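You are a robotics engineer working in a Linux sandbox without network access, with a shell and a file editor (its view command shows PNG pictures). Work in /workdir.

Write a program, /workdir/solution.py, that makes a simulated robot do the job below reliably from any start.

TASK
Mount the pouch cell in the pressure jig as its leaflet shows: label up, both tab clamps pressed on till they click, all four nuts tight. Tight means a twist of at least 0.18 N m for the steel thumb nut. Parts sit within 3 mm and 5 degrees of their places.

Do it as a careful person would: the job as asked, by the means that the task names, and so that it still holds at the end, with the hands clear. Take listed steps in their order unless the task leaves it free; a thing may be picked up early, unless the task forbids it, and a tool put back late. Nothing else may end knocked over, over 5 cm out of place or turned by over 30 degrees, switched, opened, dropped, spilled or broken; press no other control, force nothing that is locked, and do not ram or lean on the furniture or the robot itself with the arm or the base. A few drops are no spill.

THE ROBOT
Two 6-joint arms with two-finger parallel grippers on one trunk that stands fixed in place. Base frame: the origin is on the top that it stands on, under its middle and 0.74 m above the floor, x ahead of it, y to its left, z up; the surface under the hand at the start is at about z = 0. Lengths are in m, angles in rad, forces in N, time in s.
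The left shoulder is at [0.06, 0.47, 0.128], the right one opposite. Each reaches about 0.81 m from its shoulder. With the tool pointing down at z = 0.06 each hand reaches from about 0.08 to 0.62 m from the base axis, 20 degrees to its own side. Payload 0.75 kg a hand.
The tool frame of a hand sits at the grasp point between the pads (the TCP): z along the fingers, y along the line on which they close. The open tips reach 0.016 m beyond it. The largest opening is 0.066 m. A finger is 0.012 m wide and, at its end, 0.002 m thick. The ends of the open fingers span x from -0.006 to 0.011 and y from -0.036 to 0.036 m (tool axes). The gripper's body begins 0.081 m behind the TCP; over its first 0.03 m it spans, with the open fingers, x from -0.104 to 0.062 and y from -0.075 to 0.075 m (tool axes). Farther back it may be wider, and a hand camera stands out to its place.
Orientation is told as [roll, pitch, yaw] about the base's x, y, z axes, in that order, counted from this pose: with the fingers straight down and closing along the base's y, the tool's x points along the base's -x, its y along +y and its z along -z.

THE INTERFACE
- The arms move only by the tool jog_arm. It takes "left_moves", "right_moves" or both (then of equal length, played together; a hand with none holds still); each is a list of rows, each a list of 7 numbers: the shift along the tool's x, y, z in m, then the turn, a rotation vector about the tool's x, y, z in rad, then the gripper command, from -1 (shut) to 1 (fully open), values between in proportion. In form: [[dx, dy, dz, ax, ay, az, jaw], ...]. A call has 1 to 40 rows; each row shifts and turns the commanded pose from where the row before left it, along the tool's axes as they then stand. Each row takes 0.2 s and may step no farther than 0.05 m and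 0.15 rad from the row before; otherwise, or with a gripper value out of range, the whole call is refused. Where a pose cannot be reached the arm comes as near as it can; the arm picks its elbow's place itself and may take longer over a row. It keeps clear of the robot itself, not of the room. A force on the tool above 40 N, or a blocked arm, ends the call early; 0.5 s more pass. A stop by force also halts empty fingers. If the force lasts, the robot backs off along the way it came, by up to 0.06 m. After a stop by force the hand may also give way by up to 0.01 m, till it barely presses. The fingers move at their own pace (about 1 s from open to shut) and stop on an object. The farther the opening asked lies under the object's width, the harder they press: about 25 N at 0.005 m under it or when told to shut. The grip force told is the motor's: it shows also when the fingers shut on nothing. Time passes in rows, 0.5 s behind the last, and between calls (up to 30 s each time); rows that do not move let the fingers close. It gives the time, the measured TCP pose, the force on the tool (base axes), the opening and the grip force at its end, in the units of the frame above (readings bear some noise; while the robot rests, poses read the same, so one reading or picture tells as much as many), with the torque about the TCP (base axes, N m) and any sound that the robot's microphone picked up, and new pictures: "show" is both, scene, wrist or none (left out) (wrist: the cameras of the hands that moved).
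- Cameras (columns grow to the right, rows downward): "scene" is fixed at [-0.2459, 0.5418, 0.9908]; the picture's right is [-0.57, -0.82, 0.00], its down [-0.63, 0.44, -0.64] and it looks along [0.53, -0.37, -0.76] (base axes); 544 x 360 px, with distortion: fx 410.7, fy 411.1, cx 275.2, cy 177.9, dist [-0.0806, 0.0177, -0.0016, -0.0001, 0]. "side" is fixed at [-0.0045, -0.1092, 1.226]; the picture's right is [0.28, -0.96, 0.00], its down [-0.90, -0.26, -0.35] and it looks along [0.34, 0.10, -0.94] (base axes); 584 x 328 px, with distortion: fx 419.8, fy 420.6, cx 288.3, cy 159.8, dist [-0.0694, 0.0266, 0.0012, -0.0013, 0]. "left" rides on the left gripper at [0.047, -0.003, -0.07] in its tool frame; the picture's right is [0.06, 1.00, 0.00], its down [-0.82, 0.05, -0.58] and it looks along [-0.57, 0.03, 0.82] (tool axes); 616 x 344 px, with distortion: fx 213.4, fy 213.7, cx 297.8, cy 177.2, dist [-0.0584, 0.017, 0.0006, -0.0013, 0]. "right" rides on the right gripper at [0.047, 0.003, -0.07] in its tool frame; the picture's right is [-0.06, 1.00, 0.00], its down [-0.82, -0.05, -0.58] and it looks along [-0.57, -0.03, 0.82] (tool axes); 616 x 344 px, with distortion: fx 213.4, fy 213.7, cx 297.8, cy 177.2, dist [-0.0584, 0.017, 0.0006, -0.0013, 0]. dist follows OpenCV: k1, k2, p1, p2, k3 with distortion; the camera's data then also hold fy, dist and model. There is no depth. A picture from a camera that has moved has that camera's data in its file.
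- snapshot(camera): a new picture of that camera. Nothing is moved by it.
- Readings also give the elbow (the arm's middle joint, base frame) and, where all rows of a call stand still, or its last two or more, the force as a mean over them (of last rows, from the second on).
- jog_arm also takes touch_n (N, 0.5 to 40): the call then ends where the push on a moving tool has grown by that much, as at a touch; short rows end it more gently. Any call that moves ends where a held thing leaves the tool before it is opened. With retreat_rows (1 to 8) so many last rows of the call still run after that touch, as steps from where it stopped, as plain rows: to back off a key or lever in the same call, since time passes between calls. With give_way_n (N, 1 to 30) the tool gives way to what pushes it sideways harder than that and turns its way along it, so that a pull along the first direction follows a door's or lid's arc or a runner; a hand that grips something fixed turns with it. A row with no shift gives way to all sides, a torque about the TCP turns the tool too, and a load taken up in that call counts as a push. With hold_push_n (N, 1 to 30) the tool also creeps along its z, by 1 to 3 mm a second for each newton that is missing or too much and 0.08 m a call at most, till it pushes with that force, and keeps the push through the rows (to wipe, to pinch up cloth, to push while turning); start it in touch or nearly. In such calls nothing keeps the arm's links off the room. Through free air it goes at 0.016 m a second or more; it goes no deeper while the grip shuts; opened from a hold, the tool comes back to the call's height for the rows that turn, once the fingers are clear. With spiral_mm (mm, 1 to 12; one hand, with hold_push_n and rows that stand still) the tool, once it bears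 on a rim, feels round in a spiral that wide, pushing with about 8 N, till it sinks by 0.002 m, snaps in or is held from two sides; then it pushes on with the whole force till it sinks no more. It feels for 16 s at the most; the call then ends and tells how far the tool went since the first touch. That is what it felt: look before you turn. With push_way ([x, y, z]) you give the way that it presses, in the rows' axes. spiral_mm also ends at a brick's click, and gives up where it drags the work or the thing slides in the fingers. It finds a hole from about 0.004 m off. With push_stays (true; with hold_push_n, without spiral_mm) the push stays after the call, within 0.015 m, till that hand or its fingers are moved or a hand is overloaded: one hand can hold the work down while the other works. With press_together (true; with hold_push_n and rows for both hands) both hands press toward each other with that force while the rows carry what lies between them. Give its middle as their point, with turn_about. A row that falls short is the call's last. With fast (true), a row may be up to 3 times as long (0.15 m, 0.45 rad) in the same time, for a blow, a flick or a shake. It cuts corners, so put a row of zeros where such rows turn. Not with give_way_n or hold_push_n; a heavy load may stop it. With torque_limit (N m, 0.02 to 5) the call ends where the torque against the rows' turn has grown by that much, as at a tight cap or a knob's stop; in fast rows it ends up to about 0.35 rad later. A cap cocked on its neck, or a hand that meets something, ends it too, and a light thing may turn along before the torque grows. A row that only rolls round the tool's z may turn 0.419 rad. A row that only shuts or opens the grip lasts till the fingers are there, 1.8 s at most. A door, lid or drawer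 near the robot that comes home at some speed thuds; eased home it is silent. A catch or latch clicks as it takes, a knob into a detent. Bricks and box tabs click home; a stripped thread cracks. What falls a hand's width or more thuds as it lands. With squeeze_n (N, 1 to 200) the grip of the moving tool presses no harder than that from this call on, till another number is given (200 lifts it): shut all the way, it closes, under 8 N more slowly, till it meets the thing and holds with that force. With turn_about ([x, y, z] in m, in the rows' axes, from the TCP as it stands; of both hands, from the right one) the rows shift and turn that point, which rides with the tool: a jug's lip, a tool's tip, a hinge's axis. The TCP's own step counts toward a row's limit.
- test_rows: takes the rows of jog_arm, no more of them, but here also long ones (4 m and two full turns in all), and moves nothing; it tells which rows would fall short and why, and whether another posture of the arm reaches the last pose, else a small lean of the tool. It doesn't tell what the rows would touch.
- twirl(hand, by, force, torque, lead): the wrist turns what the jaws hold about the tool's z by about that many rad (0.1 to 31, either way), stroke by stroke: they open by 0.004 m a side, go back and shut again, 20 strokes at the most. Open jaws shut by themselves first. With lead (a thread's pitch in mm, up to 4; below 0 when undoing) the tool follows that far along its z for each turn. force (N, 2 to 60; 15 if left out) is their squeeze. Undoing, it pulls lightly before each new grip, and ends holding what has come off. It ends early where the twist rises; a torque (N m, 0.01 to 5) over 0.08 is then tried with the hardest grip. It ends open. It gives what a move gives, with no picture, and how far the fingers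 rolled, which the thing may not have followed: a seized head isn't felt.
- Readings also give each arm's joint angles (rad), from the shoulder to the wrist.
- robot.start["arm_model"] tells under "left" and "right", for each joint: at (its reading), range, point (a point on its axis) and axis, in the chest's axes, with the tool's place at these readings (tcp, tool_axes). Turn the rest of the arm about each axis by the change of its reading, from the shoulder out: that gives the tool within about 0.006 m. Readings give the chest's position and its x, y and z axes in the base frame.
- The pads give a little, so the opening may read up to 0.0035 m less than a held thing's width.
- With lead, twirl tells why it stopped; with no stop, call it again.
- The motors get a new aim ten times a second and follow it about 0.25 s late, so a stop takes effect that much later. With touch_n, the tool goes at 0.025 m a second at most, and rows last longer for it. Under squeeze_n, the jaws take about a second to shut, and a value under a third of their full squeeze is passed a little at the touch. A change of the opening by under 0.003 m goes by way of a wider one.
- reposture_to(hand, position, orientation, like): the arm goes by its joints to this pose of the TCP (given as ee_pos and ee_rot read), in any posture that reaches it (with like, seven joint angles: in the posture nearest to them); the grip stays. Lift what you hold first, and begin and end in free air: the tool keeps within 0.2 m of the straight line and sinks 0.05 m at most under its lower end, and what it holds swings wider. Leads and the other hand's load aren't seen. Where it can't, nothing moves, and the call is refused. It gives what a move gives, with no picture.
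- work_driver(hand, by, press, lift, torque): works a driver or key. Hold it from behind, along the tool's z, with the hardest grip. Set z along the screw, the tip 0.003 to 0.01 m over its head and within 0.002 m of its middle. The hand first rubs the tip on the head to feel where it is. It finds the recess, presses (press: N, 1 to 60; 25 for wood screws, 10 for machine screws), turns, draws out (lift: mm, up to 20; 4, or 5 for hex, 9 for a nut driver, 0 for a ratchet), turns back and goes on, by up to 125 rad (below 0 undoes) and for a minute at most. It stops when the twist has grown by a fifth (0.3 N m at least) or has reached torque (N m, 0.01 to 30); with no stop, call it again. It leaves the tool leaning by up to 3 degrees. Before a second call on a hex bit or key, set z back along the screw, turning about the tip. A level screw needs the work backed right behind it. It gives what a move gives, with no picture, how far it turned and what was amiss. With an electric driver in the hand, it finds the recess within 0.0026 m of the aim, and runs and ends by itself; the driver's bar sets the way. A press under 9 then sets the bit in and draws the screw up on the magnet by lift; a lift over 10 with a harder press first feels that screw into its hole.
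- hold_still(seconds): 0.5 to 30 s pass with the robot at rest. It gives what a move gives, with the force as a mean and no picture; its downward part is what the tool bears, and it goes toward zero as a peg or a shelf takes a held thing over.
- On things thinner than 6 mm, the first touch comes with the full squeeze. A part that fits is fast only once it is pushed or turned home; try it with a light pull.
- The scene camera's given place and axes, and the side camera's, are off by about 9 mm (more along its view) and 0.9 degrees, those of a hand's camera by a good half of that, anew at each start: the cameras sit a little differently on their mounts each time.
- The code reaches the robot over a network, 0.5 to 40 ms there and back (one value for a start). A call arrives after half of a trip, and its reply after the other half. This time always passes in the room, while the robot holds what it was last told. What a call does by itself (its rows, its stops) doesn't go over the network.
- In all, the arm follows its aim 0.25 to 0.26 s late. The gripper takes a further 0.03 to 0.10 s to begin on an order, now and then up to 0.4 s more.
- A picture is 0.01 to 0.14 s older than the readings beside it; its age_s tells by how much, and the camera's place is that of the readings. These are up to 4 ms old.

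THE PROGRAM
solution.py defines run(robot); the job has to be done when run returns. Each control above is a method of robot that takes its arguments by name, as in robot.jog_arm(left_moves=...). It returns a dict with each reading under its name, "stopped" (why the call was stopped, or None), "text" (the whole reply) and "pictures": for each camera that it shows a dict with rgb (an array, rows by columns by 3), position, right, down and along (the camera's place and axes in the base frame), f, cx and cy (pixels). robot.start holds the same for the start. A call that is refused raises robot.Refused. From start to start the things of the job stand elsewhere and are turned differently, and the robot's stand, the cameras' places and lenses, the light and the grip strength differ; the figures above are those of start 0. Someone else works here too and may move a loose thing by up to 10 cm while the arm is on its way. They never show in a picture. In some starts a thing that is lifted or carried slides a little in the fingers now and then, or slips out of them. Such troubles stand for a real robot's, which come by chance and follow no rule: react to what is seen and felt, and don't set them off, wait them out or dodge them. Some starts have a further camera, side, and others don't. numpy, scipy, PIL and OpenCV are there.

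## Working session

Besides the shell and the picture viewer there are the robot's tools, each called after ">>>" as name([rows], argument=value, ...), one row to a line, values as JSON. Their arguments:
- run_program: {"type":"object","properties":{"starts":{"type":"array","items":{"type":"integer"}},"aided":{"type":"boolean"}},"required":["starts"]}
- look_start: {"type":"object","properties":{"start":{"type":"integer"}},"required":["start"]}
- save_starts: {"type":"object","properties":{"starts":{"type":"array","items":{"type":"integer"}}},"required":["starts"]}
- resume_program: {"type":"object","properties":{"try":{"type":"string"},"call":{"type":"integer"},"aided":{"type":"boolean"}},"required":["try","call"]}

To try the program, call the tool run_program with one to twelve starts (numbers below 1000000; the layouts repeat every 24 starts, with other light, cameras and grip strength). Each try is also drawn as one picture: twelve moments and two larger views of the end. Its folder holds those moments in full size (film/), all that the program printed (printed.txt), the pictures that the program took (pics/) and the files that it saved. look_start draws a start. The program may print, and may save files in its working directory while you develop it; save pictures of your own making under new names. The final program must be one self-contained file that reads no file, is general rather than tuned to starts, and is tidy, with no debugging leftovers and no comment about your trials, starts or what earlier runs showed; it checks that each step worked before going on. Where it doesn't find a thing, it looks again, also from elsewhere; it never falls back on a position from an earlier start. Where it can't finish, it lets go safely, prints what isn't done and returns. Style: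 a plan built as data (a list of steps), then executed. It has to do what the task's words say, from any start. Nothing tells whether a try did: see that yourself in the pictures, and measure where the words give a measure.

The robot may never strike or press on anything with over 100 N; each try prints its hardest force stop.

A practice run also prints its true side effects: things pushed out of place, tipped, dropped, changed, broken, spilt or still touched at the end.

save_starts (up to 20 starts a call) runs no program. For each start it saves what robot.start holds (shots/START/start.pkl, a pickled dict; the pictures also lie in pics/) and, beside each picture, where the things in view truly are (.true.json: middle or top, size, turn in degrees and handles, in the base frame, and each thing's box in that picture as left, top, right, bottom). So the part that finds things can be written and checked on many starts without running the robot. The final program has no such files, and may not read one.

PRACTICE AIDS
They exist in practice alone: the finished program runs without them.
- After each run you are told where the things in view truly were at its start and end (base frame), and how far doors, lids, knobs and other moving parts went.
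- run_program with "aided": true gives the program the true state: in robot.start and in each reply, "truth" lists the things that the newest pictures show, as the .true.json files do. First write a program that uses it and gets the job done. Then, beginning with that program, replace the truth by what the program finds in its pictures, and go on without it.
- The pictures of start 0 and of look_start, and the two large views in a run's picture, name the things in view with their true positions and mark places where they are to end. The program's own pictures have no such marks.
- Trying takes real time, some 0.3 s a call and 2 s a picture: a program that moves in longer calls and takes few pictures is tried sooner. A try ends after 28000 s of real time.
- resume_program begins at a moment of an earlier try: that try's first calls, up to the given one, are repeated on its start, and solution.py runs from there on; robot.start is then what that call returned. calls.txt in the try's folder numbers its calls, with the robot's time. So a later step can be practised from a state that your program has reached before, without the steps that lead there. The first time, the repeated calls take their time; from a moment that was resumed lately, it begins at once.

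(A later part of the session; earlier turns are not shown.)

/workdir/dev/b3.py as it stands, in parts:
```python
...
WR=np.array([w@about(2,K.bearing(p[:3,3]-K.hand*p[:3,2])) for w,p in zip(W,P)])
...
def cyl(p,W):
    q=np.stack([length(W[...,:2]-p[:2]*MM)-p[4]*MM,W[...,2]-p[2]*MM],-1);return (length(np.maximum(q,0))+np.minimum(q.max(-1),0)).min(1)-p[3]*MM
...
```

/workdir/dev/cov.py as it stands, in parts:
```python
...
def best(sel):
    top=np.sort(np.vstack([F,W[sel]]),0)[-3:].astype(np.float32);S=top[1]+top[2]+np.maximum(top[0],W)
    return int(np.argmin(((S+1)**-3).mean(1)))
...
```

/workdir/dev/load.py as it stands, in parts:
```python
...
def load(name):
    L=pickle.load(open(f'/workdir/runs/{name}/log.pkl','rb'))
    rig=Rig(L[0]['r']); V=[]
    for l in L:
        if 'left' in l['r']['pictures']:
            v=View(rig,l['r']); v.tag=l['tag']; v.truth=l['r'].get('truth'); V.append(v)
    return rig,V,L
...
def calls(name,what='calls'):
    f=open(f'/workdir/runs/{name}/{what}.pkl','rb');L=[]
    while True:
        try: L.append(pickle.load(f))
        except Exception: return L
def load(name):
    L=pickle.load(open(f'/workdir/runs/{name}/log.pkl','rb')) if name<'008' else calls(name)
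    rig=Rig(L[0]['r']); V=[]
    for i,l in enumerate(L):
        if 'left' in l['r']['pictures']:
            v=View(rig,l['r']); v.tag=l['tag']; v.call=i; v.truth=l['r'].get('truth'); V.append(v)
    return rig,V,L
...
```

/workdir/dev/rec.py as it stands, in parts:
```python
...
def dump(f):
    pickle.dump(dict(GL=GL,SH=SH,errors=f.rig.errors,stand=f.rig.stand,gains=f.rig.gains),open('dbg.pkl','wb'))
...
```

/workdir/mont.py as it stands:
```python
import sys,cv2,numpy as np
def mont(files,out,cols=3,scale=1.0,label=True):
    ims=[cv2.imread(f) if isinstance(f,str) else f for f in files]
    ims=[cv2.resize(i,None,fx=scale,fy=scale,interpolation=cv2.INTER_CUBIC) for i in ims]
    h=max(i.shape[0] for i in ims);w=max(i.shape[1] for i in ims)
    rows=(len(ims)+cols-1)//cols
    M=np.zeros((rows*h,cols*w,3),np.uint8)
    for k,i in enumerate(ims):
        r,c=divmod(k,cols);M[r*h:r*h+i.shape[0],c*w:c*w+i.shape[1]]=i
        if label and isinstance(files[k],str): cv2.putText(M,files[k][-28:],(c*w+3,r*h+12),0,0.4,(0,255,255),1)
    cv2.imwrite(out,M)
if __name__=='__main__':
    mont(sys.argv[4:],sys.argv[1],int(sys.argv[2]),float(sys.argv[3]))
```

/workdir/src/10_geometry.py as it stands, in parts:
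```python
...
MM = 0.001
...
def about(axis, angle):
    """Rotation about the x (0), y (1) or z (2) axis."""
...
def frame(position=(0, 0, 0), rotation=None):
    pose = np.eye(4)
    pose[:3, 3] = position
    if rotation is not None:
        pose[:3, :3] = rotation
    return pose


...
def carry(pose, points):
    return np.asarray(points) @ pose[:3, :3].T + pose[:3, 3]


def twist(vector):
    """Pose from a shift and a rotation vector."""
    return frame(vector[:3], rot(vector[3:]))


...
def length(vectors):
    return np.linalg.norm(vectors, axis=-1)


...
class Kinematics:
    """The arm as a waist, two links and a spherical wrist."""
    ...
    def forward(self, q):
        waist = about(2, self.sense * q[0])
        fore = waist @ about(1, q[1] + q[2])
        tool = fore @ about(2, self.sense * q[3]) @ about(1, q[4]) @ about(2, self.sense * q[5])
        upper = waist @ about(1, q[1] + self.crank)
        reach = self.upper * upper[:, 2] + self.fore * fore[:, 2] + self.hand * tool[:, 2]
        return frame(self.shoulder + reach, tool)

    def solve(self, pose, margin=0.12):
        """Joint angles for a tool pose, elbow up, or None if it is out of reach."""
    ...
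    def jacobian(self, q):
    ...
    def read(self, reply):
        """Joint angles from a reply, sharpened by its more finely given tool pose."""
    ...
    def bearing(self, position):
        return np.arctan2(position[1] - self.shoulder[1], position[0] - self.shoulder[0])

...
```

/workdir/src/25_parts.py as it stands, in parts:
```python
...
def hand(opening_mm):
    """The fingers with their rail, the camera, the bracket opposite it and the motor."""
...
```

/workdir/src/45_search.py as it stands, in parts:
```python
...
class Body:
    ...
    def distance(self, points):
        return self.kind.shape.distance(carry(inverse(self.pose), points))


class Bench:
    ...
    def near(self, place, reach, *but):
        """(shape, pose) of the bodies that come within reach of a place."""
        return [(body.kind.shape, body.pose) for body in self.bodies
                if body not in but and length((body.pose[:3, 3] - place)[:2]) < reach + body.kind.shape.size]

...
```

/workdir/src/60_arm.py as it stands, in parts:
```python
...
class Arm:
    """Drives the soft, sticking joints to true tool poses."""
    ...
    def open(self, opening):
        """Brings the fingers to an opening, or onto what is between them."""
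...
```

```bash
cd /workdir && cat > dev/b4.py <<'E'
from load import *
import glob
out=[]
for r in sorted(glob.glob('/workdir/runs/03[01]_*')+glob.glob('/workdir/runs/02[5-9]_*')):
    try: L=calls(os.path.basename(r))
    except Exception: continue
    K=Kinematics(L[0]['r'])
    for i,l in enumerate(L):
        if l['name']=='jog_arm':
            q=K.read(l['r']);P=K.forward(q)
            if K.distance(P[:3,3])<.2 and P[2,3]<.12 or "robot's body" in l['r']['text']: out.append((os.path.basename(r),i,P,l['r']['left_opening'],l['r']['text'].split('\n')[-1] if "robot's body" in l['r']['text'] else ''))
pickle.dump(out,open('/workdir/v/near.pkl','wb'))
E
cat > dev/b5.py <<'E'
exec(open('b3.py').read().split('for nm,f')[0])
for nm,f,w,p in (('cylr',cyl,WR,[0,0,70,30,80]),):
    p=np.array(p,float)
    def loss(p,s): return np.log1p(np.logaddexp(0,np.where(Y,1,-1)*f(p,w)/s)).sum()
    for s in (5e-3,1e-3): p=minimize(loss,p,args=(s,),method='BFGS',options=dict(maxiter=40)).x
    c=f(p,w);print(nm,'%.1f'%loss(p,1e-3),((c<0)!=Y).sum(),p,np.sort(c[(c<0)!=Y])/MM)
for r,i,P,o,t in pickle.load(open('/workdir/v/near.pkl','rb')):
    v=[]
    for g in (66,round(o/MM)):
        w=carry(P,hand(g).points)-S;v+=[cyl(np.array([10.5,-3.7,80.8,8.3,95.8]),w[None])[0],cyl(p,(w@about(2,K.bearing(P[:3,3]-K.hand*P[:3,2])))[None])[0]]
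    if t or min(v)<.002: print(r,i,np.array(v)/MM,round(o/MM),t[:200])
E
cd dev && python b4.py && python b5.py
```

```text
cylr 15.0 9 [  2.2   7.1  81.5   7.8 103.7] [-5.7 -4.4 -3.9 -1.8 -0.7 -0.5  0.1  0.1  2.2]
025_start0 44 [ 0.8 -0.4  0.8 -0.4] 66 chest axes: [[1.0, 0.0, 0.0], [0.0, 1.0, 0.0], [0.0, 0.0, 1.0]]
025_start0 45 [ 0.5 -0.7  0.5 -0.7] 66 
025_start0 55 [-0.3 -1.4 -0.3 -1.4] 66 chest axes: [[1.0, 0.0, 0.0], [0.0, 1.0, 0.0], [0.0, 0.0, 1.0]]
025_start0 56 [-0.7 -1.8 -0.7 -1.8] 66 
025_start0 66 [-1.3 -2.4 -1.3 -2.4] 66 chest axes: [[1.0, 0.0, 0.0], [0.0, 1.0, 0.0], [0.0, 0.0, 1.0]]
025_start0 67 [-1.4 -2.6 -1.4 -2.6] 66 
025_start0 77 [ 0.3 -0.6  0.3 -0.6] 66 chest axes: [[1.0, 0.0, 0.0], [0.0, 1.0, 0.0], [0.0, 0.0, 1.0]]
025_start0 78 [ 0.2 -0.8  0.2 -0.8] 66 
025_start0 88 [ 0.9 -0.   0.9 -0. ] 66 chest axes: [[1.0, 0.0, 0.0], [0.0, 1.0, 0.0], [0.0, 0.0, 1.0]]
025_start0 89 [ 0.4 -0.6  0.4 -0.6] 66 
025_start12 67 [1.2 1.2 1.2 1.2] 66 
025_start12 68 [1.3 1.4 1.3 1.4] 59 
025_start12 118 [4.3 1.7 4.5 2. ] 49 
025_start3 597 [169.  162.4 169.  162.4] 43 chest axes: [[1.0, 0.0, 0.0], [0.0, 1.0, 0.0], [0.0, 0.0, 1.0]]
025_start9 151 [2.9 4.7 2.9 4.7] 66 chest axes: [[1.0, 0.0, 0.0], [0.0, 1.0, 0.0], [0.0, 0.0, 1.0]]
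025_start9 162 [-1.6 -1.7 -1.6 -1.7] 66 chest axes: [[1.0, 0.0, 0.0], [0.0, 1.0, 0.0], [0.0, 0.0, 1.0]]
025_start9 163 [-1.9 -2.1 -1.9 -2.1] 66 
025_start9 173 [-1.8 -1.9 -1.8 -1.9] 66 chest axes: [[1.0, 0.0, 0.0], [0.0, 1.0, 0.0], [0.0, 0.0, 1.0]]
025_start9 174 [-1.9 -2.1 -1.9 -2.1] 66 
025_start9 184 [-1.7 -1.9 -1.7 -1.9] 66 chest axes: [[1.0, 0.0, 0.0], [0.0, 1.0, 0.0], [0.0, 0.0, 1.0]]
025_start9 185 [-1.8 -2.  -1.8 -2. ] 66 
025_start9 195 [-1.9 -2.1 -1.9 -2.1] 66 chest axes: [[1.0, 0.0, 0.0], [0.0, 1.0, 0.0], [0.0, 0.0, 1.0]]
025_start9 196 [-2.  -2.1 -2.  -2.1] 66 
031_start56 73 [0.7 0.2 0.7 0.2] 66 
031_start56 74 [0.9 0.4 0.9 0.4] 49 
031_start57 761 [ 0.4 -0.3  1.7  1. ] 43 chest axes: [[1.0, 0.0, 0.0], [0.0, 1.0, 0.0], [0.0, 0.0, 1.0]]
031_start57 762 [ 0.1 -0.7  0.9  0.1] 51 
031_start57 778 [ 0.3 -1.2  8.5  6.9] 43 chest axes: [[1.0, 0.0, 0.0], [0.0, 1.0, 0.0], [0.0, 0.0, 1.0]]
031_start57 779 [-0.3 -1.8  4.9  3.4] 51 
031_start57 795 [0.9 0.3 2.5 1.9] 43 chest axes: [[1.0, 0.0, 0.0], [0.0, 1.0, 0.0], [0.0, 0.0, 1.0]]
031_start57 796 [ 0.2 -0.4  1.2  0.6] 51 
031_start57 812 [-0.9 -2.5  8.2  6.6] 43 chest axes: [[1.0, 0.0, 0.0], [0.0, 1.0, 0.0], [0.0, 0.0, 1.0]]
031_start57 813 [-1.  -2.6  4.9  3.3] 51 
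031_start57 829 [1.1 0.3 2.6 1.8] 43 chest axes: [[1.0, 0.0, 0.0], [0.0, 1.0, 0.0], [0.0, 0.0, 1.0]]
031_start57 830 [ 0.7 -0.1  1.6  0.8] 51 
031_start70 46 [1.5 1.4 4.3 4.2] 60 chest axes: [[1.0, 0.0, 0.0], [0.0, 1.0, 0.0], [0.0, 0.0, 1.0]]
031_start70 47 [1.  0.9 1.  0.9] 66 
031_start70 66 [-3.9 -4.2 -3.9 -4.2] 66 
031_start70 68 [-5. -5. -5. -5.] 66 
031_start70 69 [-6.2 -6.3 -6.2 -6.3] 66 
031_start70 70 [-4.8 -4.8 -4.8 -4.8] 66 
031_start70 71 [-6. -6. -6. -6.] 66 
031_start70 72 [-5.8 -5.8 -5.8 -5.8] 59 
031_start70 116 [1.2 2.8 1.2 2.8] 66 chest axes: [[1.0, 0.0, 0.0], [0.0, 1.0, 0.0], [0.0, 0.0, 1.0]]
031_start70 117 [-0.   1.7 -0.   1.7] 66 
031_start70 133 [0.3 1.9 0.3 1.9] 66 chest axes: [[1.0, 0.0, 0.0], [0.0, 1.0, 0.0], [0.0, 0.0, 1.0]]
031_start70 134 [-0.4  1.3 -0.4  1.3] 66 
031_start70 153 [0.8 2.4 0.8 2.4] 66 
031_start70 155 [1.5 3.1 1.5 3.1] 66 
031_start70 156 [1.2 2.8 1.2 2.8] 66 
031_start70 157 [1.2 2.8 3.1 4.1] 49 
```

```bash
cd /workdir && cat > dev/b6.py <<'E'
from load import *
import glob
for r in sorted(glob.glob('/workdir/runs/03[01]_*')+glob.glob('/workdir/runs/02[5-9]_*')):
    try: L=calls(os.path.basename(r))
    except Exception: continue
    K=Kinematics(L[0]['r']);best=None
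    for i,l in enumerate(L):
        if l['name']=='jog_arm' and length(np.array(l['r']['left_ee_pos'][:2]))<.2:
            q=K.read(l['r']);P=K.forward(q);w=carry(P,hand(66).points);d=length(w[:,:2]);k=d.argmin();t=l['r']['text']
            lo=d[w[:,2]<.06]
            row=(d[k]/MM,os.path.basename(r),i,w[k]/MM,hand(66).points[k]/MM,lo.min()/MM if len(lo) else None,P[:3,3]/MM)
            if "robot's body" in t: print('BAD',*row,[x for x in t.split('\n') if 'body' in x])
            if best is None or row[0]<best[0]: best=row
    if best: print(*best)
E
cd dev && python b6.py
```

```text
33.819757138029 025_start0 14 [ 33.7  -2.8 324.9] [-110.   -40.  -148.7] None [100.1 141.6 222.2]
25.336311637138152 025_start1 346 [  8.3  23.9 324.9] [-110.   -31.7 -150. ] None [ 88.2 157.7 218.5]
32.302228823501224 025_start12 14 [ 32.2  -2.2 321.8] [-110.   -40.  -148.7] None [ 99.  142.6 220. ]
28.661560081634075 025_start2 212 [ 28.6  -1.7 314.5] [-110.   -40.  -148.7] None [ 97.8 145.9 218.3]
BAD 31.7033780382949 025_start3 597 [  8.7  30.5 133.3] [  45.    40.  -112.3] 46.95006540237504 [38.8 81.6 20.5] ["left hand out of reach, approached as far as the arm can: row 5 (row 5: the arm would meet the robot's body; short by 0.007 m and 0.017 rad)"]
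29.11254259718871 025_start3 601 [  7.   28.3 281.2] [  45.    40.  -112.3] None [ 36.4  80.1 168.6]
31.699551617162793 025_start9 14 [ 31.6  -2.2 322.1] [-110.   -40.  -148.7] None [ 98.8 142.4 220.2]
64.66325575319117 028_start2 29 [ 64.5  -4.4 233.8] [-110.    31.7 -150. ] None [179.9  23.6  87.2]
66.0024854528295 030_start2 29 [ 65.9  -3.9 233.7] [-110.    31.7 -150. ] None [181.2  24.7  87.1]
34.114651845687504 031_start52 14 [ 34.1  -1.8 323.8] [-110.   -40.  -148.7] None [101.3 142.6 221.7]
34.8413320169436 031_start53 14 [ 34.7  -2.6 323. ] [-110.   -40.  -148.7] None [101.  142.2 220.6]
30.879306852563275 031_start54 14 [ 30.8  -1.6 320.6] [-110.   -40.  -148.7] None [ 97.9 143.4 219.2]
33.74880245694635 031_start55 129 [ 33.6  -3.  325.6] [-110.   -40.  -148.7] None [ 96.2 140.5 219.3]
28.86176728488111 031_start56 334 [ 28.8   0.9 318.9] [-110.   -40.  -133.1] None [ 86.4 136.6 220.4]
18.9002695155551 031_start57 731 [ 18.9   0.9 322.1] [-110.   -40.  -148.7] None [ 81.9 144.5 216.3]
34.07011825304866 031_start59 14 [ 34.   -1.3 321.9] [-110.   -40.  -148.7] None [100.6 143.7 220.1]
34.17709967132872 031_start61 14 [ 34.2  -0.8 322.4] [-110.   -40.  -148.7] None [100.6 143.8 220. ]
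32.077451956090684 031_start63 14 [ 32.   -2.1 321.6] [-110.   -40.  -148.7] None [ 99.2 142.4 219.6]
32.90654583609984 031_start69 14 [ 32.8  -2.7 322.6] [-110.   -40.  -148.7] None [ 99.8 142.  220.8]
28.466955168891634 031_start70 987 [ 15.3  24.  316.2] [-110.   -40.  -148.7] None [103.  162.7 221.9]
33.58764446737398 031_start71 14 [ 33.4  -3.7 322.3] [-110.   -40.  -148.7] None [100.1 140.7 219.9]
```

```bash
cd /workdir && cat runs/03[01]*/log.txt | grep HEARD | sed 's/\[[0-9]*\]$//' | sort | uniq -c; for s in 55 59; do echo == $s; sed -n '/== tighten nut 1/,$p' runs/031_start$s/log.txt | grep '^==\|turn\| on \|HEARD' | cut -c1-120; done; sed -n '/== press on the red/,/== press on the black/p' runs/031_start56/log.txt | grep 'HEARD\|clip\|enter\|pressed\|VERIFY\|TROUBLE\|hold' | cut -c1-150
```

```text
      6    HEARD ['pop'] 
     16    HEARD ['snap'] 
== 55
== tighten nut 1 [758] 1297.5 22:21
   turn 0.40 of 0.7 lim 0.23 True z 71.5 T -0.250 op 25.3 [ 2.  -0.3  9.6] [3.4, -2.4, 4.7]
   on 0.57 T 0.480 op 25.4 [ 2.3 -0.1  9.8] [0.4, -0.4, -10.2]
== tighten nut 2 [773] 1318.8 22:22
   turn 0.65 of 0.7 lim 0.23 False z 73.3 T 0.040 op 26.3 [ 1.3 -0.4  9.8] [0.5, -1.6, -0.3]
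   turn 0.65 of 0.7 lim 0.23 False z 73.1 T 0.080 op 26.9 [ 3.1 -0.5 10. ] [3.4, -4.2, 4.3]
   turn 0.64 of 0.7 lim 0.22 False z 72.9 T 0.150 op 24.7 [ 2.1 -0.4 10.2] [3.9, -4.8, 3.7]
   turn 0.63 of 0.7 lim 0.21 False z 72.9 T 0.150 op 25.8 [ 3.4 -0.7  9.7] [-2.5, 2.0, 0.7]
   turn 0.32 of 0.7 lim 0.21 True z 72.6 T -0.160 op 26.8 [2.3 0.  9.5] [0.3, -0.1, 0.3]
   on 0.52 T 0.250 op 26.7 [ 2.5 -0.2 10.1] [-3.6, 3.8, -10.4]
== tighten nut 3 [802] 1370.0 22:23
   turn 0.66 of 0.7 lim 0.23 False z 73.1 T 0.040 op 26.4 [ 2.6 -0.8  9.4] [1.9, -1.6, -0.9]
   turn 0.65 of 0.7 lim 0.23 False z 72.9 T 0.050 op 26.9 [ 3.6 -0.4  9.7] [0.9, -1.3, 0.6]
   turn 0.65 of 0.7 lim 0.22 False z 72.7 T 0.120 op 25.0 [ 2.4 -0.4  9.3] [2.7, -4.0, 1.7]
   turn 0.63 of 0.7 lim 0.21 False z 72.5 T 0.330 op 25.7 [ 3.2 -0.4  9. ] [1.6, -3.2, 0.8]
   turn 0.56 of 0.7 lim 0.21 True z 72.2 T -0.180 op 25.3 [ 3.6 -0.2  9.7] [2.8, -2.0, 2.2]
   on 0.74 T 0.420 op 25.4 [ 4.3 -1.8 10.5] [-4.7, 4.5, -8.9]
== tighten nut 4 [831] 1421.2 22:24
   turn 0.63 of 0.7 lim 0.23 False z 71.3 T 0.200 op 25.1 [ 2.7 -0.2  9.6] [-2.6, 0.3, -0.9]
   turn 0.03 of 0.7 lim 0.23 True z 71.3 T 0.030 op 25.9 [ 3.  -0.2  9.1] [2.0, -1.5, 1.7]
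   on 0.24 T 0.330 op 25.9 [ 3.  -0.3  9.4] [-2.9, 2.5, -11.0]
== go over nut 1 again [848] 1445.9 22:25
   turn 0.04 of 0.7 lim 0.20 True z 71.6 T -0.150 op 26.8 [ 3.1  0.1 10.6] [-1.0, 1.2, 0.5]
   on 0.24 T 0.150 op 26.9 [ 3.  -0.1 10.6] [-1.6, 1.4, -6.5]
== go over nut 2 again [861] 1462.0 22:25
   turn 0.66 of 0.7 lim 0.20 False z 72.7 T 0.030 op 26.6 [ 2.8 -0.5 11.2] [3.6, -4.4, 5.5]
   turn 0.65 of 0.7 lim 0.20 False z 72.4 T 0.090 op 24.9 [ 2.2 -0.5  9.8] [2.9, -3.0, 1.4]
   turn 0.28 of 0.7 lim 0.20 True z 72.4 T 0.020 op 25.8 [ 3.4 -0.3 10. ] [0.9, -1.9, 0.7]
   on 0.48 T 0.380 op 25.7 [ 3.1 -0.9 10.2] [-2.5, 1.7, -10.1]
== go over nut 3 again [882] 1496.0 22:26
   turn 0.34 of 0.7 lim 0.20 True z 72.6 T 0.000 op 25.4 [ 3.  -0.4  9.8] [0.9, -0.8, 1.4]
   on 0.54 T 0.390 op 25.1 [ 3.7 -1.5 10.4] [-0.9, -1.1, -6.0]
== go over nut 4 again [896] 1516.8 22:27
   turn 0.17 of 0.7 lim 0.20 True z 71.1 T -0.310 op 25.1 [ 4.1 -0.2  9.2] [0.2, 1.0, 3.1]
   on 0.34 T 0.470 op 25.1 [4.2 0.1 9.3] [-1.4, -0.3, -10.5]
== ALL DONE [909] 1534.1 22:27
== 59
== tighten nut 1 [813] 1337.7 22:23
   turn 0.22 of 0.7 lim 0.23 True z 71.2 T -0.290 op 25.2 [ 3.4 -0.2 10.8] [0.0, -0.3, 0.6]
   on 0.39 T 0.480 op 25.2 [ 3.1 -0.5 11. ] [-4.7, 4.3, -9.6]
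== tighten nut 2 [826] 1355.0 22:23
   turn 0.66 of 0.7 lim 0.23 False z 74.3 T 0.030 op 25.3 [ 2.  -0.1  9.2] [0.7, -3.7, 0.1]
   turn 0.65 of 0.7 lim 0.23 False z 74.2 T 0.010 op 25.0 [3.6 0.1 9.8] [-1.0, 4.1, -1.2]
   turn 0.66 of 0.7 lim 0.22 False z 74.2 T 0.010 op 26.1 [ 3.1 -0.1  9.6] [0.0, -1.3, -0.9]
   turn 0.65 of 0.7 lim 0.21 False z 74.1 T 0.050 op 26.8 [ 3.5 -0.2  9.5] [0.6, -0.7, -0.1]
   turn 0.65 of 0.7 lim 0.21 False z 74.0 T 0.060 op 26.1 [ 4.6 -0.2  9.6] [-1.8, 1.6, 0.0]
   turn 0.64 of 0.7 lim 0.20 False z 73.9 T 0.200 op 25.1 [ 4.2 -0.   9.7] [-1.7, 1.9, -0.9]
   turn 0.63 of 0.7 lim 0.19 False z 73.8 T 0.230 op 26.0 [ 2.9 -0.3  9.5] [4.5, -4.6, 1.2]
   turn 0.55 of 0.7 lim 0.18 True z 73.8 T -0.100 op 27.2 [ 2.8 -0.1 10.4] [2.9, -3.6, 2.7]
   on 0.77 T 0.200 op 27.2 [ 2.6 -0.  10.5] [-7.2, 6.7, -6.5]
== tighten nut 3 [867] 1430.8 22:25
   turn 0.65 of 0.7 lim 0.23 False z 74.0 T 0.090 op 25.1 [ 2.8  0.2 10.1] [0.9, -0.3, 0.3]
   turn 0.65 of 0.7 lim 0.23 False z 73.9 T 0.090 op 25.8 [ 3.2 -0.1 10.6] [5.1, -2.7, 3.0]
   turn 0.65 of 0.7 lim 0.22 False z 73.8 T 0.090 op 26.7 [2.8 0.1 9.8] [4.2, -3.6, -0.3]
   turn 0.64 of 0.7 lim 0.21 False z 73.6 T 0.230 op 27.0 [ 3.  -0.  10.5] [-0.9, 0.7, -0.2]
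   turn 0.58 of 0.7 lim 0.21 True z 73.6 T -0.120 op 24.9 [ 4.2 -0.1  9.4] [3.2, -2.3, 2.2]
   on 0.79 T 0.250 op 24.9 [4.1 1.2 9.7] [-1.2, 0.7, -7.8]
== tighten nut 4 [896] 1483.9 22:27
   turn 0.64 of 0.7 lim 0.23 False z 71.3 T 0.120 op 27.1 [ 2.5 -0.  10. ] [-1.5, 1.6, 0.3]
   turn 0.64 of 0.7 lim 0.23 False z 71.1 T 0.160 op 25.2 [ 3.5 -0.1  9.3] [3.5, -5.2, 3.1]
   turn 0.63 of 0.7 lim 0.22 False z 70.9 T 0.170 op 25.7 [ 2.2 -0.4  8.5] [-3.0, 1.5, -0.1]
   turn 0.25 of 0.7 lim 0.21 True z 70.8 T -0.150 op 26.4 [3.3 0.1 9. ] [0.5, -1.0, 0.9]
   on 0.47 T 0.060 op 26.6 [ 3.6 -1.  10. ] [0.4, -2.8, -5.3]
== go over nut 1 again [921] 1530.0 22:28
   turn 0.39 of 0.7 lim 0.20 True z 71.3 T -0.150 op 25.2 [ 2.1 -0.1  9.5] [1.5, -1.9, 0.3]
   on 0.57 T 0.470 op 25.9 [ 0.5 -1.   9.9] [0.6, -3.0, -7.5]
== go over nut 2 again [934] 1548.3 22:29
   turn 0.65 of 0.7 lim 0.20 False z 73.4 T 0.110 op 26.4 [1.8 0.1 9.6] [2.6, -4.4, 0.8]
   turn 0.65 of 0.7 lim 0.20 False z 73.4 T -0.010 op 26.8 [3.9 0.  9.5] [2.9, -3.0, 0.0]
   turn 0.66 of 0.7 lim 0.20 False z 73.3 T 0.010 op 24.9 [ 4.7 -0.   9.4] [-1.6, 2.0, -0.3]
   turn 0.64 of 0.7 lim 0.20 False z 73.3 T 0.160 op 25.5 [ 2.7 -0.   9.6] [-0.8, -0.9, 0.3]
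   turn 0.15 of 0.7 lim 0.19 True z 73.3 T -0.100 op 26.5 [3.6 0.  9.4] [3.0, -1.7, 2.1]
   on 0.36 T 0.310 op 26.5 [3.9 0.6 9.4] [1.3, -1.2, -5.4]
== go over nut 3 again [963] 1595.7 22:30
   turn 0.64 of 0.7 lim 0.20 False z 73.4 T 0.190 op 25.3 [ 3.3  0.1 10.4] [1.2, -1.7, 1.5]
   turn 0.13 of 0.7 lim 0.20 True z 73.4 T 0.010 op 26.3 [3.4 0.1 9.7] [2.4, -1.8, 2.0]
   on 0.34 T 0.240 op 26.3 [ 3.3  0.  10. ] [-3.7, 1.1, -13.0]
== go over nut 4 again [980] 1620.6 22:31
   turn 0.00 of 0.7 lim 0.20 True z 70.9 T -0.070 op 25.3 [1.7 0.1 9.8] [-0.1, -0.9, -0.9]
   on 0.18 T 0.530 op 26.2 [ 1.3 -1.8 10. ] [3.6, -10.2, -5.1]
== ALL DONE [994] 1638.4 22:31
  hold [-0.2  0.5 -0.4] [6.3 0.2 0.8] 0.57/0.57 n1 open 18.1 [152]
  hold [-0.3 -0.2 -0.5] [ 0.9  1.1 -0. ] 0.45/0.45 n20 open 18.1 [154]
  hold [-0.3 -0.1  0. ] [-0.1  0.9 -0.1] 0.54/0.54 n20 open 18.1 [156]
   enter [0. 0.] [ 0.  -1.9  3.2] [-2.3, 3.2, 5.7]
  hold [ 0.2 -0.2 -0.2] [-0.  -0.5  0. ] 0.57/0.57 n1 open 18.1 [163]
   enter [0. 0.] [-0.2 -1.7  2.8] [0.8, -0.8, 7.8]
   clip 2.5 [ 1.  -3.3  4.7] [-2.5, 5.6, 11.8]
   clip 4.0 [ 0.9 -5.3  0.9] [-0.8, -3.6, 3.5]
   clip 5.5 [ 0.6 -5.5  0.4] [0.9, -3.8, 8.0]
   pressed [ 0.2 -0.4  1.2] [-1.9, 5.5, 9.7]
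   pressed [-0.2 -1.3  1.1] [-2.9, 6.6, 18.9]
TROUBLE press on the red clamp the red tab clamp has not clicked onto its terminal [180] ['clip_on']
  hold [ 0.4  0.5 -0.5] [ 2.9  1.1 -0.8] 0.53/0.53 n20 open 26.1 [206]
  hold [-0.1 -0.1 -0.3] [-0.2  0.1 -0.6] 0.55/0.55 n20 open 26.1 [208]
  hold [0.3 0.5 0.2] [ 1.2 -1.  -1.2] 0.53/0.53 n20 open 26.1 [210]
   enter [0. 0.] [ 0.6 -1.4  3.3] [-0.5, -0.8, 7.0]
  hold [-0.   0.2 -0. ] [ 0.8  0.2 -0.2] 0.57/0.57 n1 open 26.1 [217]
   enter [0. 0.] [ 0.7 -0.8  3. ] [0.7, -0.1, 5.4]
   clip 2.5 [ 1.2 -2.9  6.5] [-0.6, 1.3, 15.7]
   clip 4.0 [ 1.7 -5.   6. ] [-1.5, 2.0, 8.6]
   clip 5.5 [ 0.  -5.8 -0.4] [-1.6, 1.0, 3.2]
   pressed [-0.  -0.5  1.1] [-3.3, 5.7, 7.1]
   pressed [ 0.7 -0.8  1. ] [-4.1, 8.0, 15.3]
TROUBLE press on the red clamp the red tab clamp has not clicked onto its terminal [234] ['clip_on']
  hold [ 0.1  0.1 -0.3] [0.3 0.6 0.4] 0.59/0.59 n1 open 18.3 [260]
  hold [ 0.1  0.4 -0.3] [ 0.8 -0.1 -0. ] 0.61/0.61 n1 open 18.3 [262]
  hold [-0.1 -0.3  0.1] [-0.8  0.4 -0.2] 0.53/0.53 n20 open 18.3 [264]
   enter [0. 0.] [ 1.  -0.9  3.1] [-0.3, 2.3, 1.9]
  hold [-0.2  0.3 -0.1] [0.7 0.2 0.7] 0.61/0.61 n1 open 18.3 [271]
   enter [0. 0.] [ 0.6 -1.5  3.2] [-1.0, 0.4, 6.3]
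  hold [ 0.1 -0.  -0.1] [-0.2 -0.2 -0.2] 0.55/0.55 n20 open 18.3 [276]
   enter [0.7 0. ] [ 0.8 -2.1  3.4] [1.0, 0.0, 6.5]
  hold [-0.   0.2 -0. ] [ 0.6  0.1 -0. ] 0.51/0.51 n20 open 18.3 [280]
   enter [0.  0.7] [1.  0.4 2. ] [-3.2, 6.8, 1.9]
   HEARD ['snap'] [286]
   clip 2.5 [ 0.2  0.6 -1.9] [-2.4, 5.1, -2.1]
 VERIFY 1 [ 0.4 -0.5  0.9] [ 0.6 -1.2 -0.1] 0.64 [290]
```

```bash
cd /workdir && for r in runs/03[01]* runs/025*; do echo "# $r"; sed -n '/== press on the red/,/== lay in the upper/p' $r/log.txt | grep 'snap\|clip \|enter\|pressed' | sed 's/HEARD.*/SNAP/; s/  */ /g' | tr '\n' ';' | cut -c1-600; echo; done
```

```text
# runs/030_start2

# runs/031_start52
 enter [0. 0.] [ 0. -0.7 2.1] [-2.7, 0.3, 3.9]; SNAP; clip 2.5 [-0.2 0.2 0.3] [-2.2, 1.5, 9.6];

# runs/031_start53

# runs/031_start54
 enter [0. 0.] [ 0.5 -0. -0.5] [0.4, -0.2, -1.8]; SNAP; clip 2.5 [ 0.6 0.1 -0.5] [-2.4, 4.1, -1.1]; enter [0. 0.] [ 0.2 -0.1 0.1] [-0.1, 0.6, 0.2]; SNAP; clip 2.5 [-0.1 0.3 0.1] [-0.4, 2.0, 5.9];

# runs/031_start55
 enter [0. 0.] [ 0.9 0.3 -0.6] [0.3, 1.1, -0.7]; SNAP; clip 2.5 [ 0.6 -0. 1.6] [-2.2, 2.4, 9.5]; enter [0. 0.] [-0.4 0.4 0.2] [0.1, -0.5, -0.6]; SNAP; clip 2.5 [-0.2 -0.1 0. ] [-2.9, 3.8, 6.8];

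# runs/031_start56
 enter [0. 0.] [ 0. -1.9 3.2] [-2.3, 3.2, 5.7]; enter [0. 0.] [-0.2 -1.7 2.8] [0.8, -0.8, 7.8]; clip 2.5 [ 1. -3.3 4.7] [-2.5, 5.6, 11.8]; clip 4.0 [ 0.9 -5.3 0.9] [-0.8, -3.6, 3.5]; clip 5.5 [ 0.6 -5.5 0.4] [0.9, -3.8, 8.0]; pressed [ 0.2 -0.4 1.2] [-1.9, 5.5, 9.7]; pressed [-0.2 -1.3 1.1] [-2.9, 6.6, 18.9]; enter [0. 0.] [ 0.6 -1.4 3.3] [-0.5, -0.8, 7.0]; enter [0. 0.] [ 0.7 -0.8 3. ] [0.7, -0.1, 5.4]; clip 2.5 [ 1.2 -2.9 6.5] [-0.6, 1.3, 15.7]; clip 4.0 [ 1.7 -5. 6. ] [-1.5, 2.0, 8.6]; clip 5.5 [ 0. -5.8 -0.4] [-1.6, 1.0, 3.2]; pressed [-0. -0.5 1.1] [-3.3, 5.7, 7.1]; pressed [ 0.7 -0.8 1. 

# runs/031_start57
 enter [0. 0.] [0.2 0.3 1.1] [0.2, -0.3, -1.2]; SNAP; clip 2.5 [ 0.2 -0.1 -0. ] [-2.6, 4.1, 2.2]; enter [0. 0.] [-0.8 -0.1 0.1] [1.8, -2.7, 0.1]; SNAP; clip 2.5 [-0.2 0.1 0.1] [-1.2, 2.3, 4.8];

# runs/031_start59
 enter [0. 0.] [ 0.6 -0.5 3.1] [0.3, -1.1, 4.5]; enter [0. 0.] [0.2 0. 2.6] [0.5, 0.7, 4.1]; SNAP; clip 2.5 [0.1 0.4 0.1] [-1.4, 1.6, 3.1]; enter [0. 0.] [ 0.7 -0.3 0.2] [1.6, -1.4, -0.9]; SNAP; clip 2.5 [ 0.5 -0.1 0.6] [1.3, -1.3, 5.4];

# runs/031_start61

# runs/031_start63
 enter [0. 0.] [ 1.1 0.1 -0.2] [1.2, -2.9, 0.4]; clip 2.5 [ 0.7 -0.3 1. ] [-1.6, 4.1, 6.4]; SNAP; clip 4.0 [ 0.5 -0.2 0.1] [-3.8, 6.4, 3.8];

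# runs/031_start69
 enter [0. 0.] [0.3 0.2 1.9] [0.7, 1.1, 5.1]; clip 2.5 [0.3 0.3 0.6] [-4.0, 8.2, 5.5]; clip 4.0 [0.2 0. 0.4] [-3.8, 8.1, 7.2]; SNAP; clip 5.5 [-0.1 -0.8 -0.3] [-4.0, 6.7, 9.1]; enter [0. 0.] [ 0.6 -0.6 0.4] [0.7, -3.0, -0.7]; SNAP; clip 2.5 [ 0.4 -0.6 -0.3] [-1.7, 3.4, 3.1];

# runs/031_start70
 enter [0. 0.] [-0.7 0.5 0.6] [1.1, -3.0, -1.8]; SNAP; clip 2.5 [0.1 0. 0.2] [-2.8, 2.1, 2.8]; enter [0. 0.] [-0.1 -0.2 -0.6] [-1.3, 2.1, -0.8]; SNAP; clip 2.5 [ 1. -0.3 -0.1] [0.2, -1.5, 7.0];

# runs/031_start71

# runs/025_start0

# runs/025_start1
 enter [0. 0.] [ 0.4 -1. 0.2] [3.3, -4.0, -1.1]; clip 2.5 [-1.4 -1. -0.2] [-3.9, 4.1, 7.1]; clip 4.0 [-1.4 -1. -0.5] [-3.4, 3.5, 8.9]; clip 6.0 [-1.3 -1.2 -0.6] [-2.8, 5.2, 19.1]; clip 8.0 [-1.3 -1.2 -0.7] [-8.5, 13.3, 23.8]; SNAP; pressed [-1.6 -0.6 -0.3] [-4.2, 6.5, 15.7];

# runs/025_start12
 enter [0. 0.] [ 1. -0.4 3.2] [-3.5, 3.1, 3.9]; enter [0. 0.] [ 1.2 -0.1 2.4] [-0.5, 1.0, -0.2]; clip 2.5 [0.5 0.4 1.2] [-0.9, 1.3, 3.4]; clip 4.0 [ 0.7 0. -0.1] [-3.7, 3.6, 4.3]; SNAP; clip 6.0 [ 0.4 -1. -1.7] [-3.1, 3.2, 5.4]; enter [0. 0.] [ 0.2 -0.1 -0.1] [-3.1, 4.5, -2.0]; SNAP; clip 2.5 [ 0.1 -0.3 -0.1] [-2.9, 3.5, 1.6];

# runs/025_start2
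 enter [0. 0.] [ 0.1 -0.2 0.2] [1.3, -2.2, 0.5]; SNAP; clip 2.5 [-0.2 -0.2 -0. ] [0.9, -1.5, 7.4]; enter [0. 0.] [ 0. -0.6 -0.1] [0.8, -2.2, 0.1]; SNAP; clip 2.5 [ 0.1 0. -0. ] [-2.2, 3.1, 2.5];

# runs/025_start3
 enter [0. 0.] [ 0. -0. 0.5] [1.4, -1.4, 1.2]; SNAP; clip 2.5 [-0.1 0.1 0.3] [-3.3, 3.5, 5.5]; enter [0. 0.] [ 0.7 0.1 -0.2] [-1.8, 1.7, -0.1]; SNAP; clip 2.5 [ 0.4 0.6 -0.8] [-2.0, 2.2, 4.6];

# runs/025_start9
 enter [0. 0.] [0.3 0.2 0.9] [0.2, 0.0, 0.3]; SNAP; clip 2.5 [ 0.1 0.1 -0. ] [1.9, -2.0, 4.0]; enter [0. 0.] [-0.5 -0.5 -0.2] [-0.8, 1.1, 1.2]; SNAP; clip 2.5 [ 0.1 -0.2 0.5] [-4.7, 6.8, 5.6];
```

```bash
cd /workdir && cat > dev/k1.py <<'E'
from load import *
np.set_printoptions(precision=3)
for name in sys.argv[1:]:
    L=calls(name);K=Kinematics(L[0]['r']);P=None;X=[];Y=[];Z=[]
    for l in L:
        r=l['r']
        if l['name']=='reposture_to': P=frame(l['kw']['position'],Rotation.from_euler('xyz',l['kw']['orientation']).as_matrix()@about(1,np.pi))
        if l['name']!='jog_arm': continue
        q=K.read(r)
        for row in l['kw']['left_moves']: P=P@twist(np.array(row[:6]))
        if r['stopped'] or 'now the measured' in r['text'] or 'out of reach' in r['text']: P=K.forward(q);continue
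        a=K.solve(P,0)
        if a is None: continue
        X.append(a-q);Y.append(K.jacobian(q).T@np.r_[r['left_ft_force'],r['left_torque']]);Z.append([1,K.distance(carry(K.forward(q),(0,0,-.12))),np.sin(q[1]+q[2]),np.sin(q[1]+q[2]+q[4])])
    X,Y,Z=map(np.array,(X,Y,Z));o=[]
    for j in range(6):
        A=np.c_[Y[:,j],Z];w=np.ones(len(A))
        for _ in range(8): c=np.linalg.lstsq(A*w[:,None],X[:,j]*w,rcond=None)[0];e=X[:,j]-A@c;w=1/np.sqrt(1+(e/.004)**2)
        o.append('%.1f(r%.2f)'%(-1/c[0],np.corrcoef(X[:,j]-Z@c[1:],Y[:,j])[0,1]))
    print(name,len(X),*o)
E
cd dev && python k1.py 031_start56 031_start55 031_start69 031_start53
```

```text
031_start56 645 628.7(r-0.14) 3580.7(r-0.24) 1461.0(r-0.17) 397.8(r-0.15) 630.1(r-0.30) 36.7(r-0.48)
031_start55 601 833.3(r-0.08) -2599.5(r0.07) 1559.2(r-0.16) 444.3(r-0.14) 814.3(r-0.26) 18.4(r-0.61)
031_start69 623 2134.7(r-0.05) 175404.3(r-0.00) 4330.6(r-0.03) 254.4(r-0.27) 731.1(r-0.26) 18.5(r-0.75)
031_start53 141 696.3(r-0.42) 313.2(r-0.73) 522.2(r-0.56) 117.6(r-0.61) 704.4(r-0.38) 18.7(r-0.60)
```

```bash
cd /workdir && cat > dev/k2.py <<'E'
from load import *
XX=[];YY=[]
for name in sys.argv[1:]:
    L=calls(name);K=Kinematics(L[0]['r']);P=None
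    for i,l in enumerate(L):
        r=l['r']
        if l['name']=='reposture_to': P=frame(l['kw']['position'],Rotation.from_euler('xyz',l['kw']['orientation']).as_matrix()@about(1,np.pi))
        if l['name']!='jog_arm': continue
        q=K.read(r)
        for row in l['kw']['left_moves']: P=P@twist(np.array(row[:6]))
        if r['stopped'] or 'now the measured' in r['text'] or 'out of reach' in r['text']: P=K.forward(q);continue
        a=K.solve(P,0)
        if a is None or r['left_ft_force'][2]<10: continue
        sag=np.array([1,K.distance(carry(K.forward(q),(0,0,-.12)))])@Arm.SAG
        print(name,i,r['left_ft_force'],r['left_torque'],'off',(K.forward(a+sag)-K.forward(q))[:3,3]/MM,'dq',(a+sag-q)*1e3,'tau',-K.jacobian(q).T@np.r_[r['left_ft_force'],r['left_torque']])
E
cd dev && python k2.py 031_start56 031_start53 025_start1 031_start63 | cut -c1-220 | head -40
```

```text
031_start56 166 [-2.5, 5.6, 11.8] [0.25, 0.19, -0.01] off [-1.7  2.7 -8.9] dq [  1.   17.5  11.    1.  -10.6  -3.2] tau [-0.   3.5  0.9 -0.1 -1.  -0. ]
031_start56 179 [-2.9, 6.6, 18.9] [0.56, 0.05, -0.06] off [-0.6  1.  -9.5] dq [  2.2  18.8  11.3  -3.8 -20.3   7.5] tau [-0.1  5.8  2.1  0.1 -1.7  0.1]
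031_start56 220 [-0.6, 1.3, 15.7] [0.28, 0.13, -0.02] off [-1.5  2.5 -9.5] dq [ 1.5 23.1  5.2 -1.3 -2.9 -1.8] tau [-0.   5.1  3.7 -0.1 -0.1  0. ]
031_start56 233 [-4.1, 8.0, 15.3] [0.46, 0.04, -0.05] off [-0.8 -0.8 -8.4] dq [  1.1  20.3   5.9   4.3 -18.8  -2.9] tau [-0.3  4.4  0.5  0.  -2.   0.1]
031_start53 142 [-9.6, 7.9, 21.7] [0.36, 0.14, -0.02] off [ -1.    1.5 -11.6] dq [ -1.8  22.1  14.    1.8 -25.6  -0.5] tau [-0.5  6.6  0.7 -0.  -2.9  0. ]
031_start53 179 [-0.7, -0.4, 12.2] [0.31, -0.12, 0.2] off [-0.3  1.7 -7.9] dq [ -3.3  16.5   6.2   1.7 -10.  -18. ] tau [-0.1  4.5  3.   0.1 -0.1 -0.2]
031_start53 201 [-6.0, 4.4, 11.6] [0.1, -0.15, -0.1] off [-1.5 -0.6 -6.8] dq [  3.3  15.3   6.7   4.8 -14.3   6.5] tau [-0.4  3.7  0.6 -0.  -1.1  0.1]
031_start53 225 [-1.8, 2.4, 17.5] [-0.24, 0.44, -0.03] off [ -5.4   2.8 -12.9] dq [ 5.1 23.6 16.3  2.6 -8.7 12.9] tau [ 0.1  6.3  2.9  0.1 -1.3  0.1]
031_start53 226 [2.8, -1.9, 21.8] [-0.12, 0.8, 0.03] off [ -8.4   4.2 -16.2] dq [ 7.7 28.3 22.9  5.2 -7.3 15.8] tau [ 0.3  8.1  5.7  0.4 -0.5  0.2]
031_start53 227 [4.5, -2.7, 18.1] [-0.46, 0.48, 0.04] off [-11.4   4.7 -16.3] dq [12.1 28.  25.3  8.4  0.8 12.8] tau [0.5 7.3 5.9 0.5 0.4 0.1]
031_start53 228 [10.5, -6.6, 18.2] [-0.15, 0.73, 0.06] off [-13.5   4.5 -16.3] dq [15.7 26.1 28.5 10.9  1.8  7.7] tau [1.1 7.4 7.8 1.  1.3 0.1]
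031_start53 229 [10.3, -5.7, 19.2] [-0.13, 0.71, 0.12] off [-13.4   4.3 -16.4] dq [15.9 26.5 28.1 10.9  1.5  7.8] tau [1.4 7.7 7.8 1.1 1.1 0.1]
025_start1 194 [-2.8, 5.2, 19.1] [0.13, 0.06, -0.06] off [ 0.8  2.5 -4.9] dq [-5.6 13.8  5.9 -3.3 -7.9  6.1] tau [ 0.   4.3  2.   0.  -1.6  0.1]
025_start1 195 [-8.5, 13.3, 23.8] [-0.08, -0.26, -0.11] off [ 0.9  2.5 -6.8] dq [ -6.1  19.    7.8  -2.9 -13.7   3.8] tau [-0.2  5.1 -0.3  0.1 -3.3  0.1]
025_start1 201 [-4.2, 6.5, 15.7] [0.23, 0.24, 0.02] off [ 2.3  2.  -3.2] dq [-8.1  7.8  5.  -5.9 -9.1 -3.8] tau [-0.   3.1  0.8 -0.1 -1.9 -0. ]
031_start63 193 [-4.6, 8.7, 15.1] [0.03, 0.24, 0.13] off [ -5.5   5.5 -30.5] dq [  8.9  38.2  11.2 -29.3  -6.4 -15.8] tau [-0.4  8.1  2.7 -1.7 -1.9 -0.2]
031_start63 194 [4.3, -1.4, 15.2] [0.13, 0.54, -0.2] off [ -5.1   3.4 -27.9] dq [  9.2  38.4   6.7 -21.3 -10.7 -16. ] tau [ 1.9  9.1  5.3 -2.1  0.3 -0.2]
```

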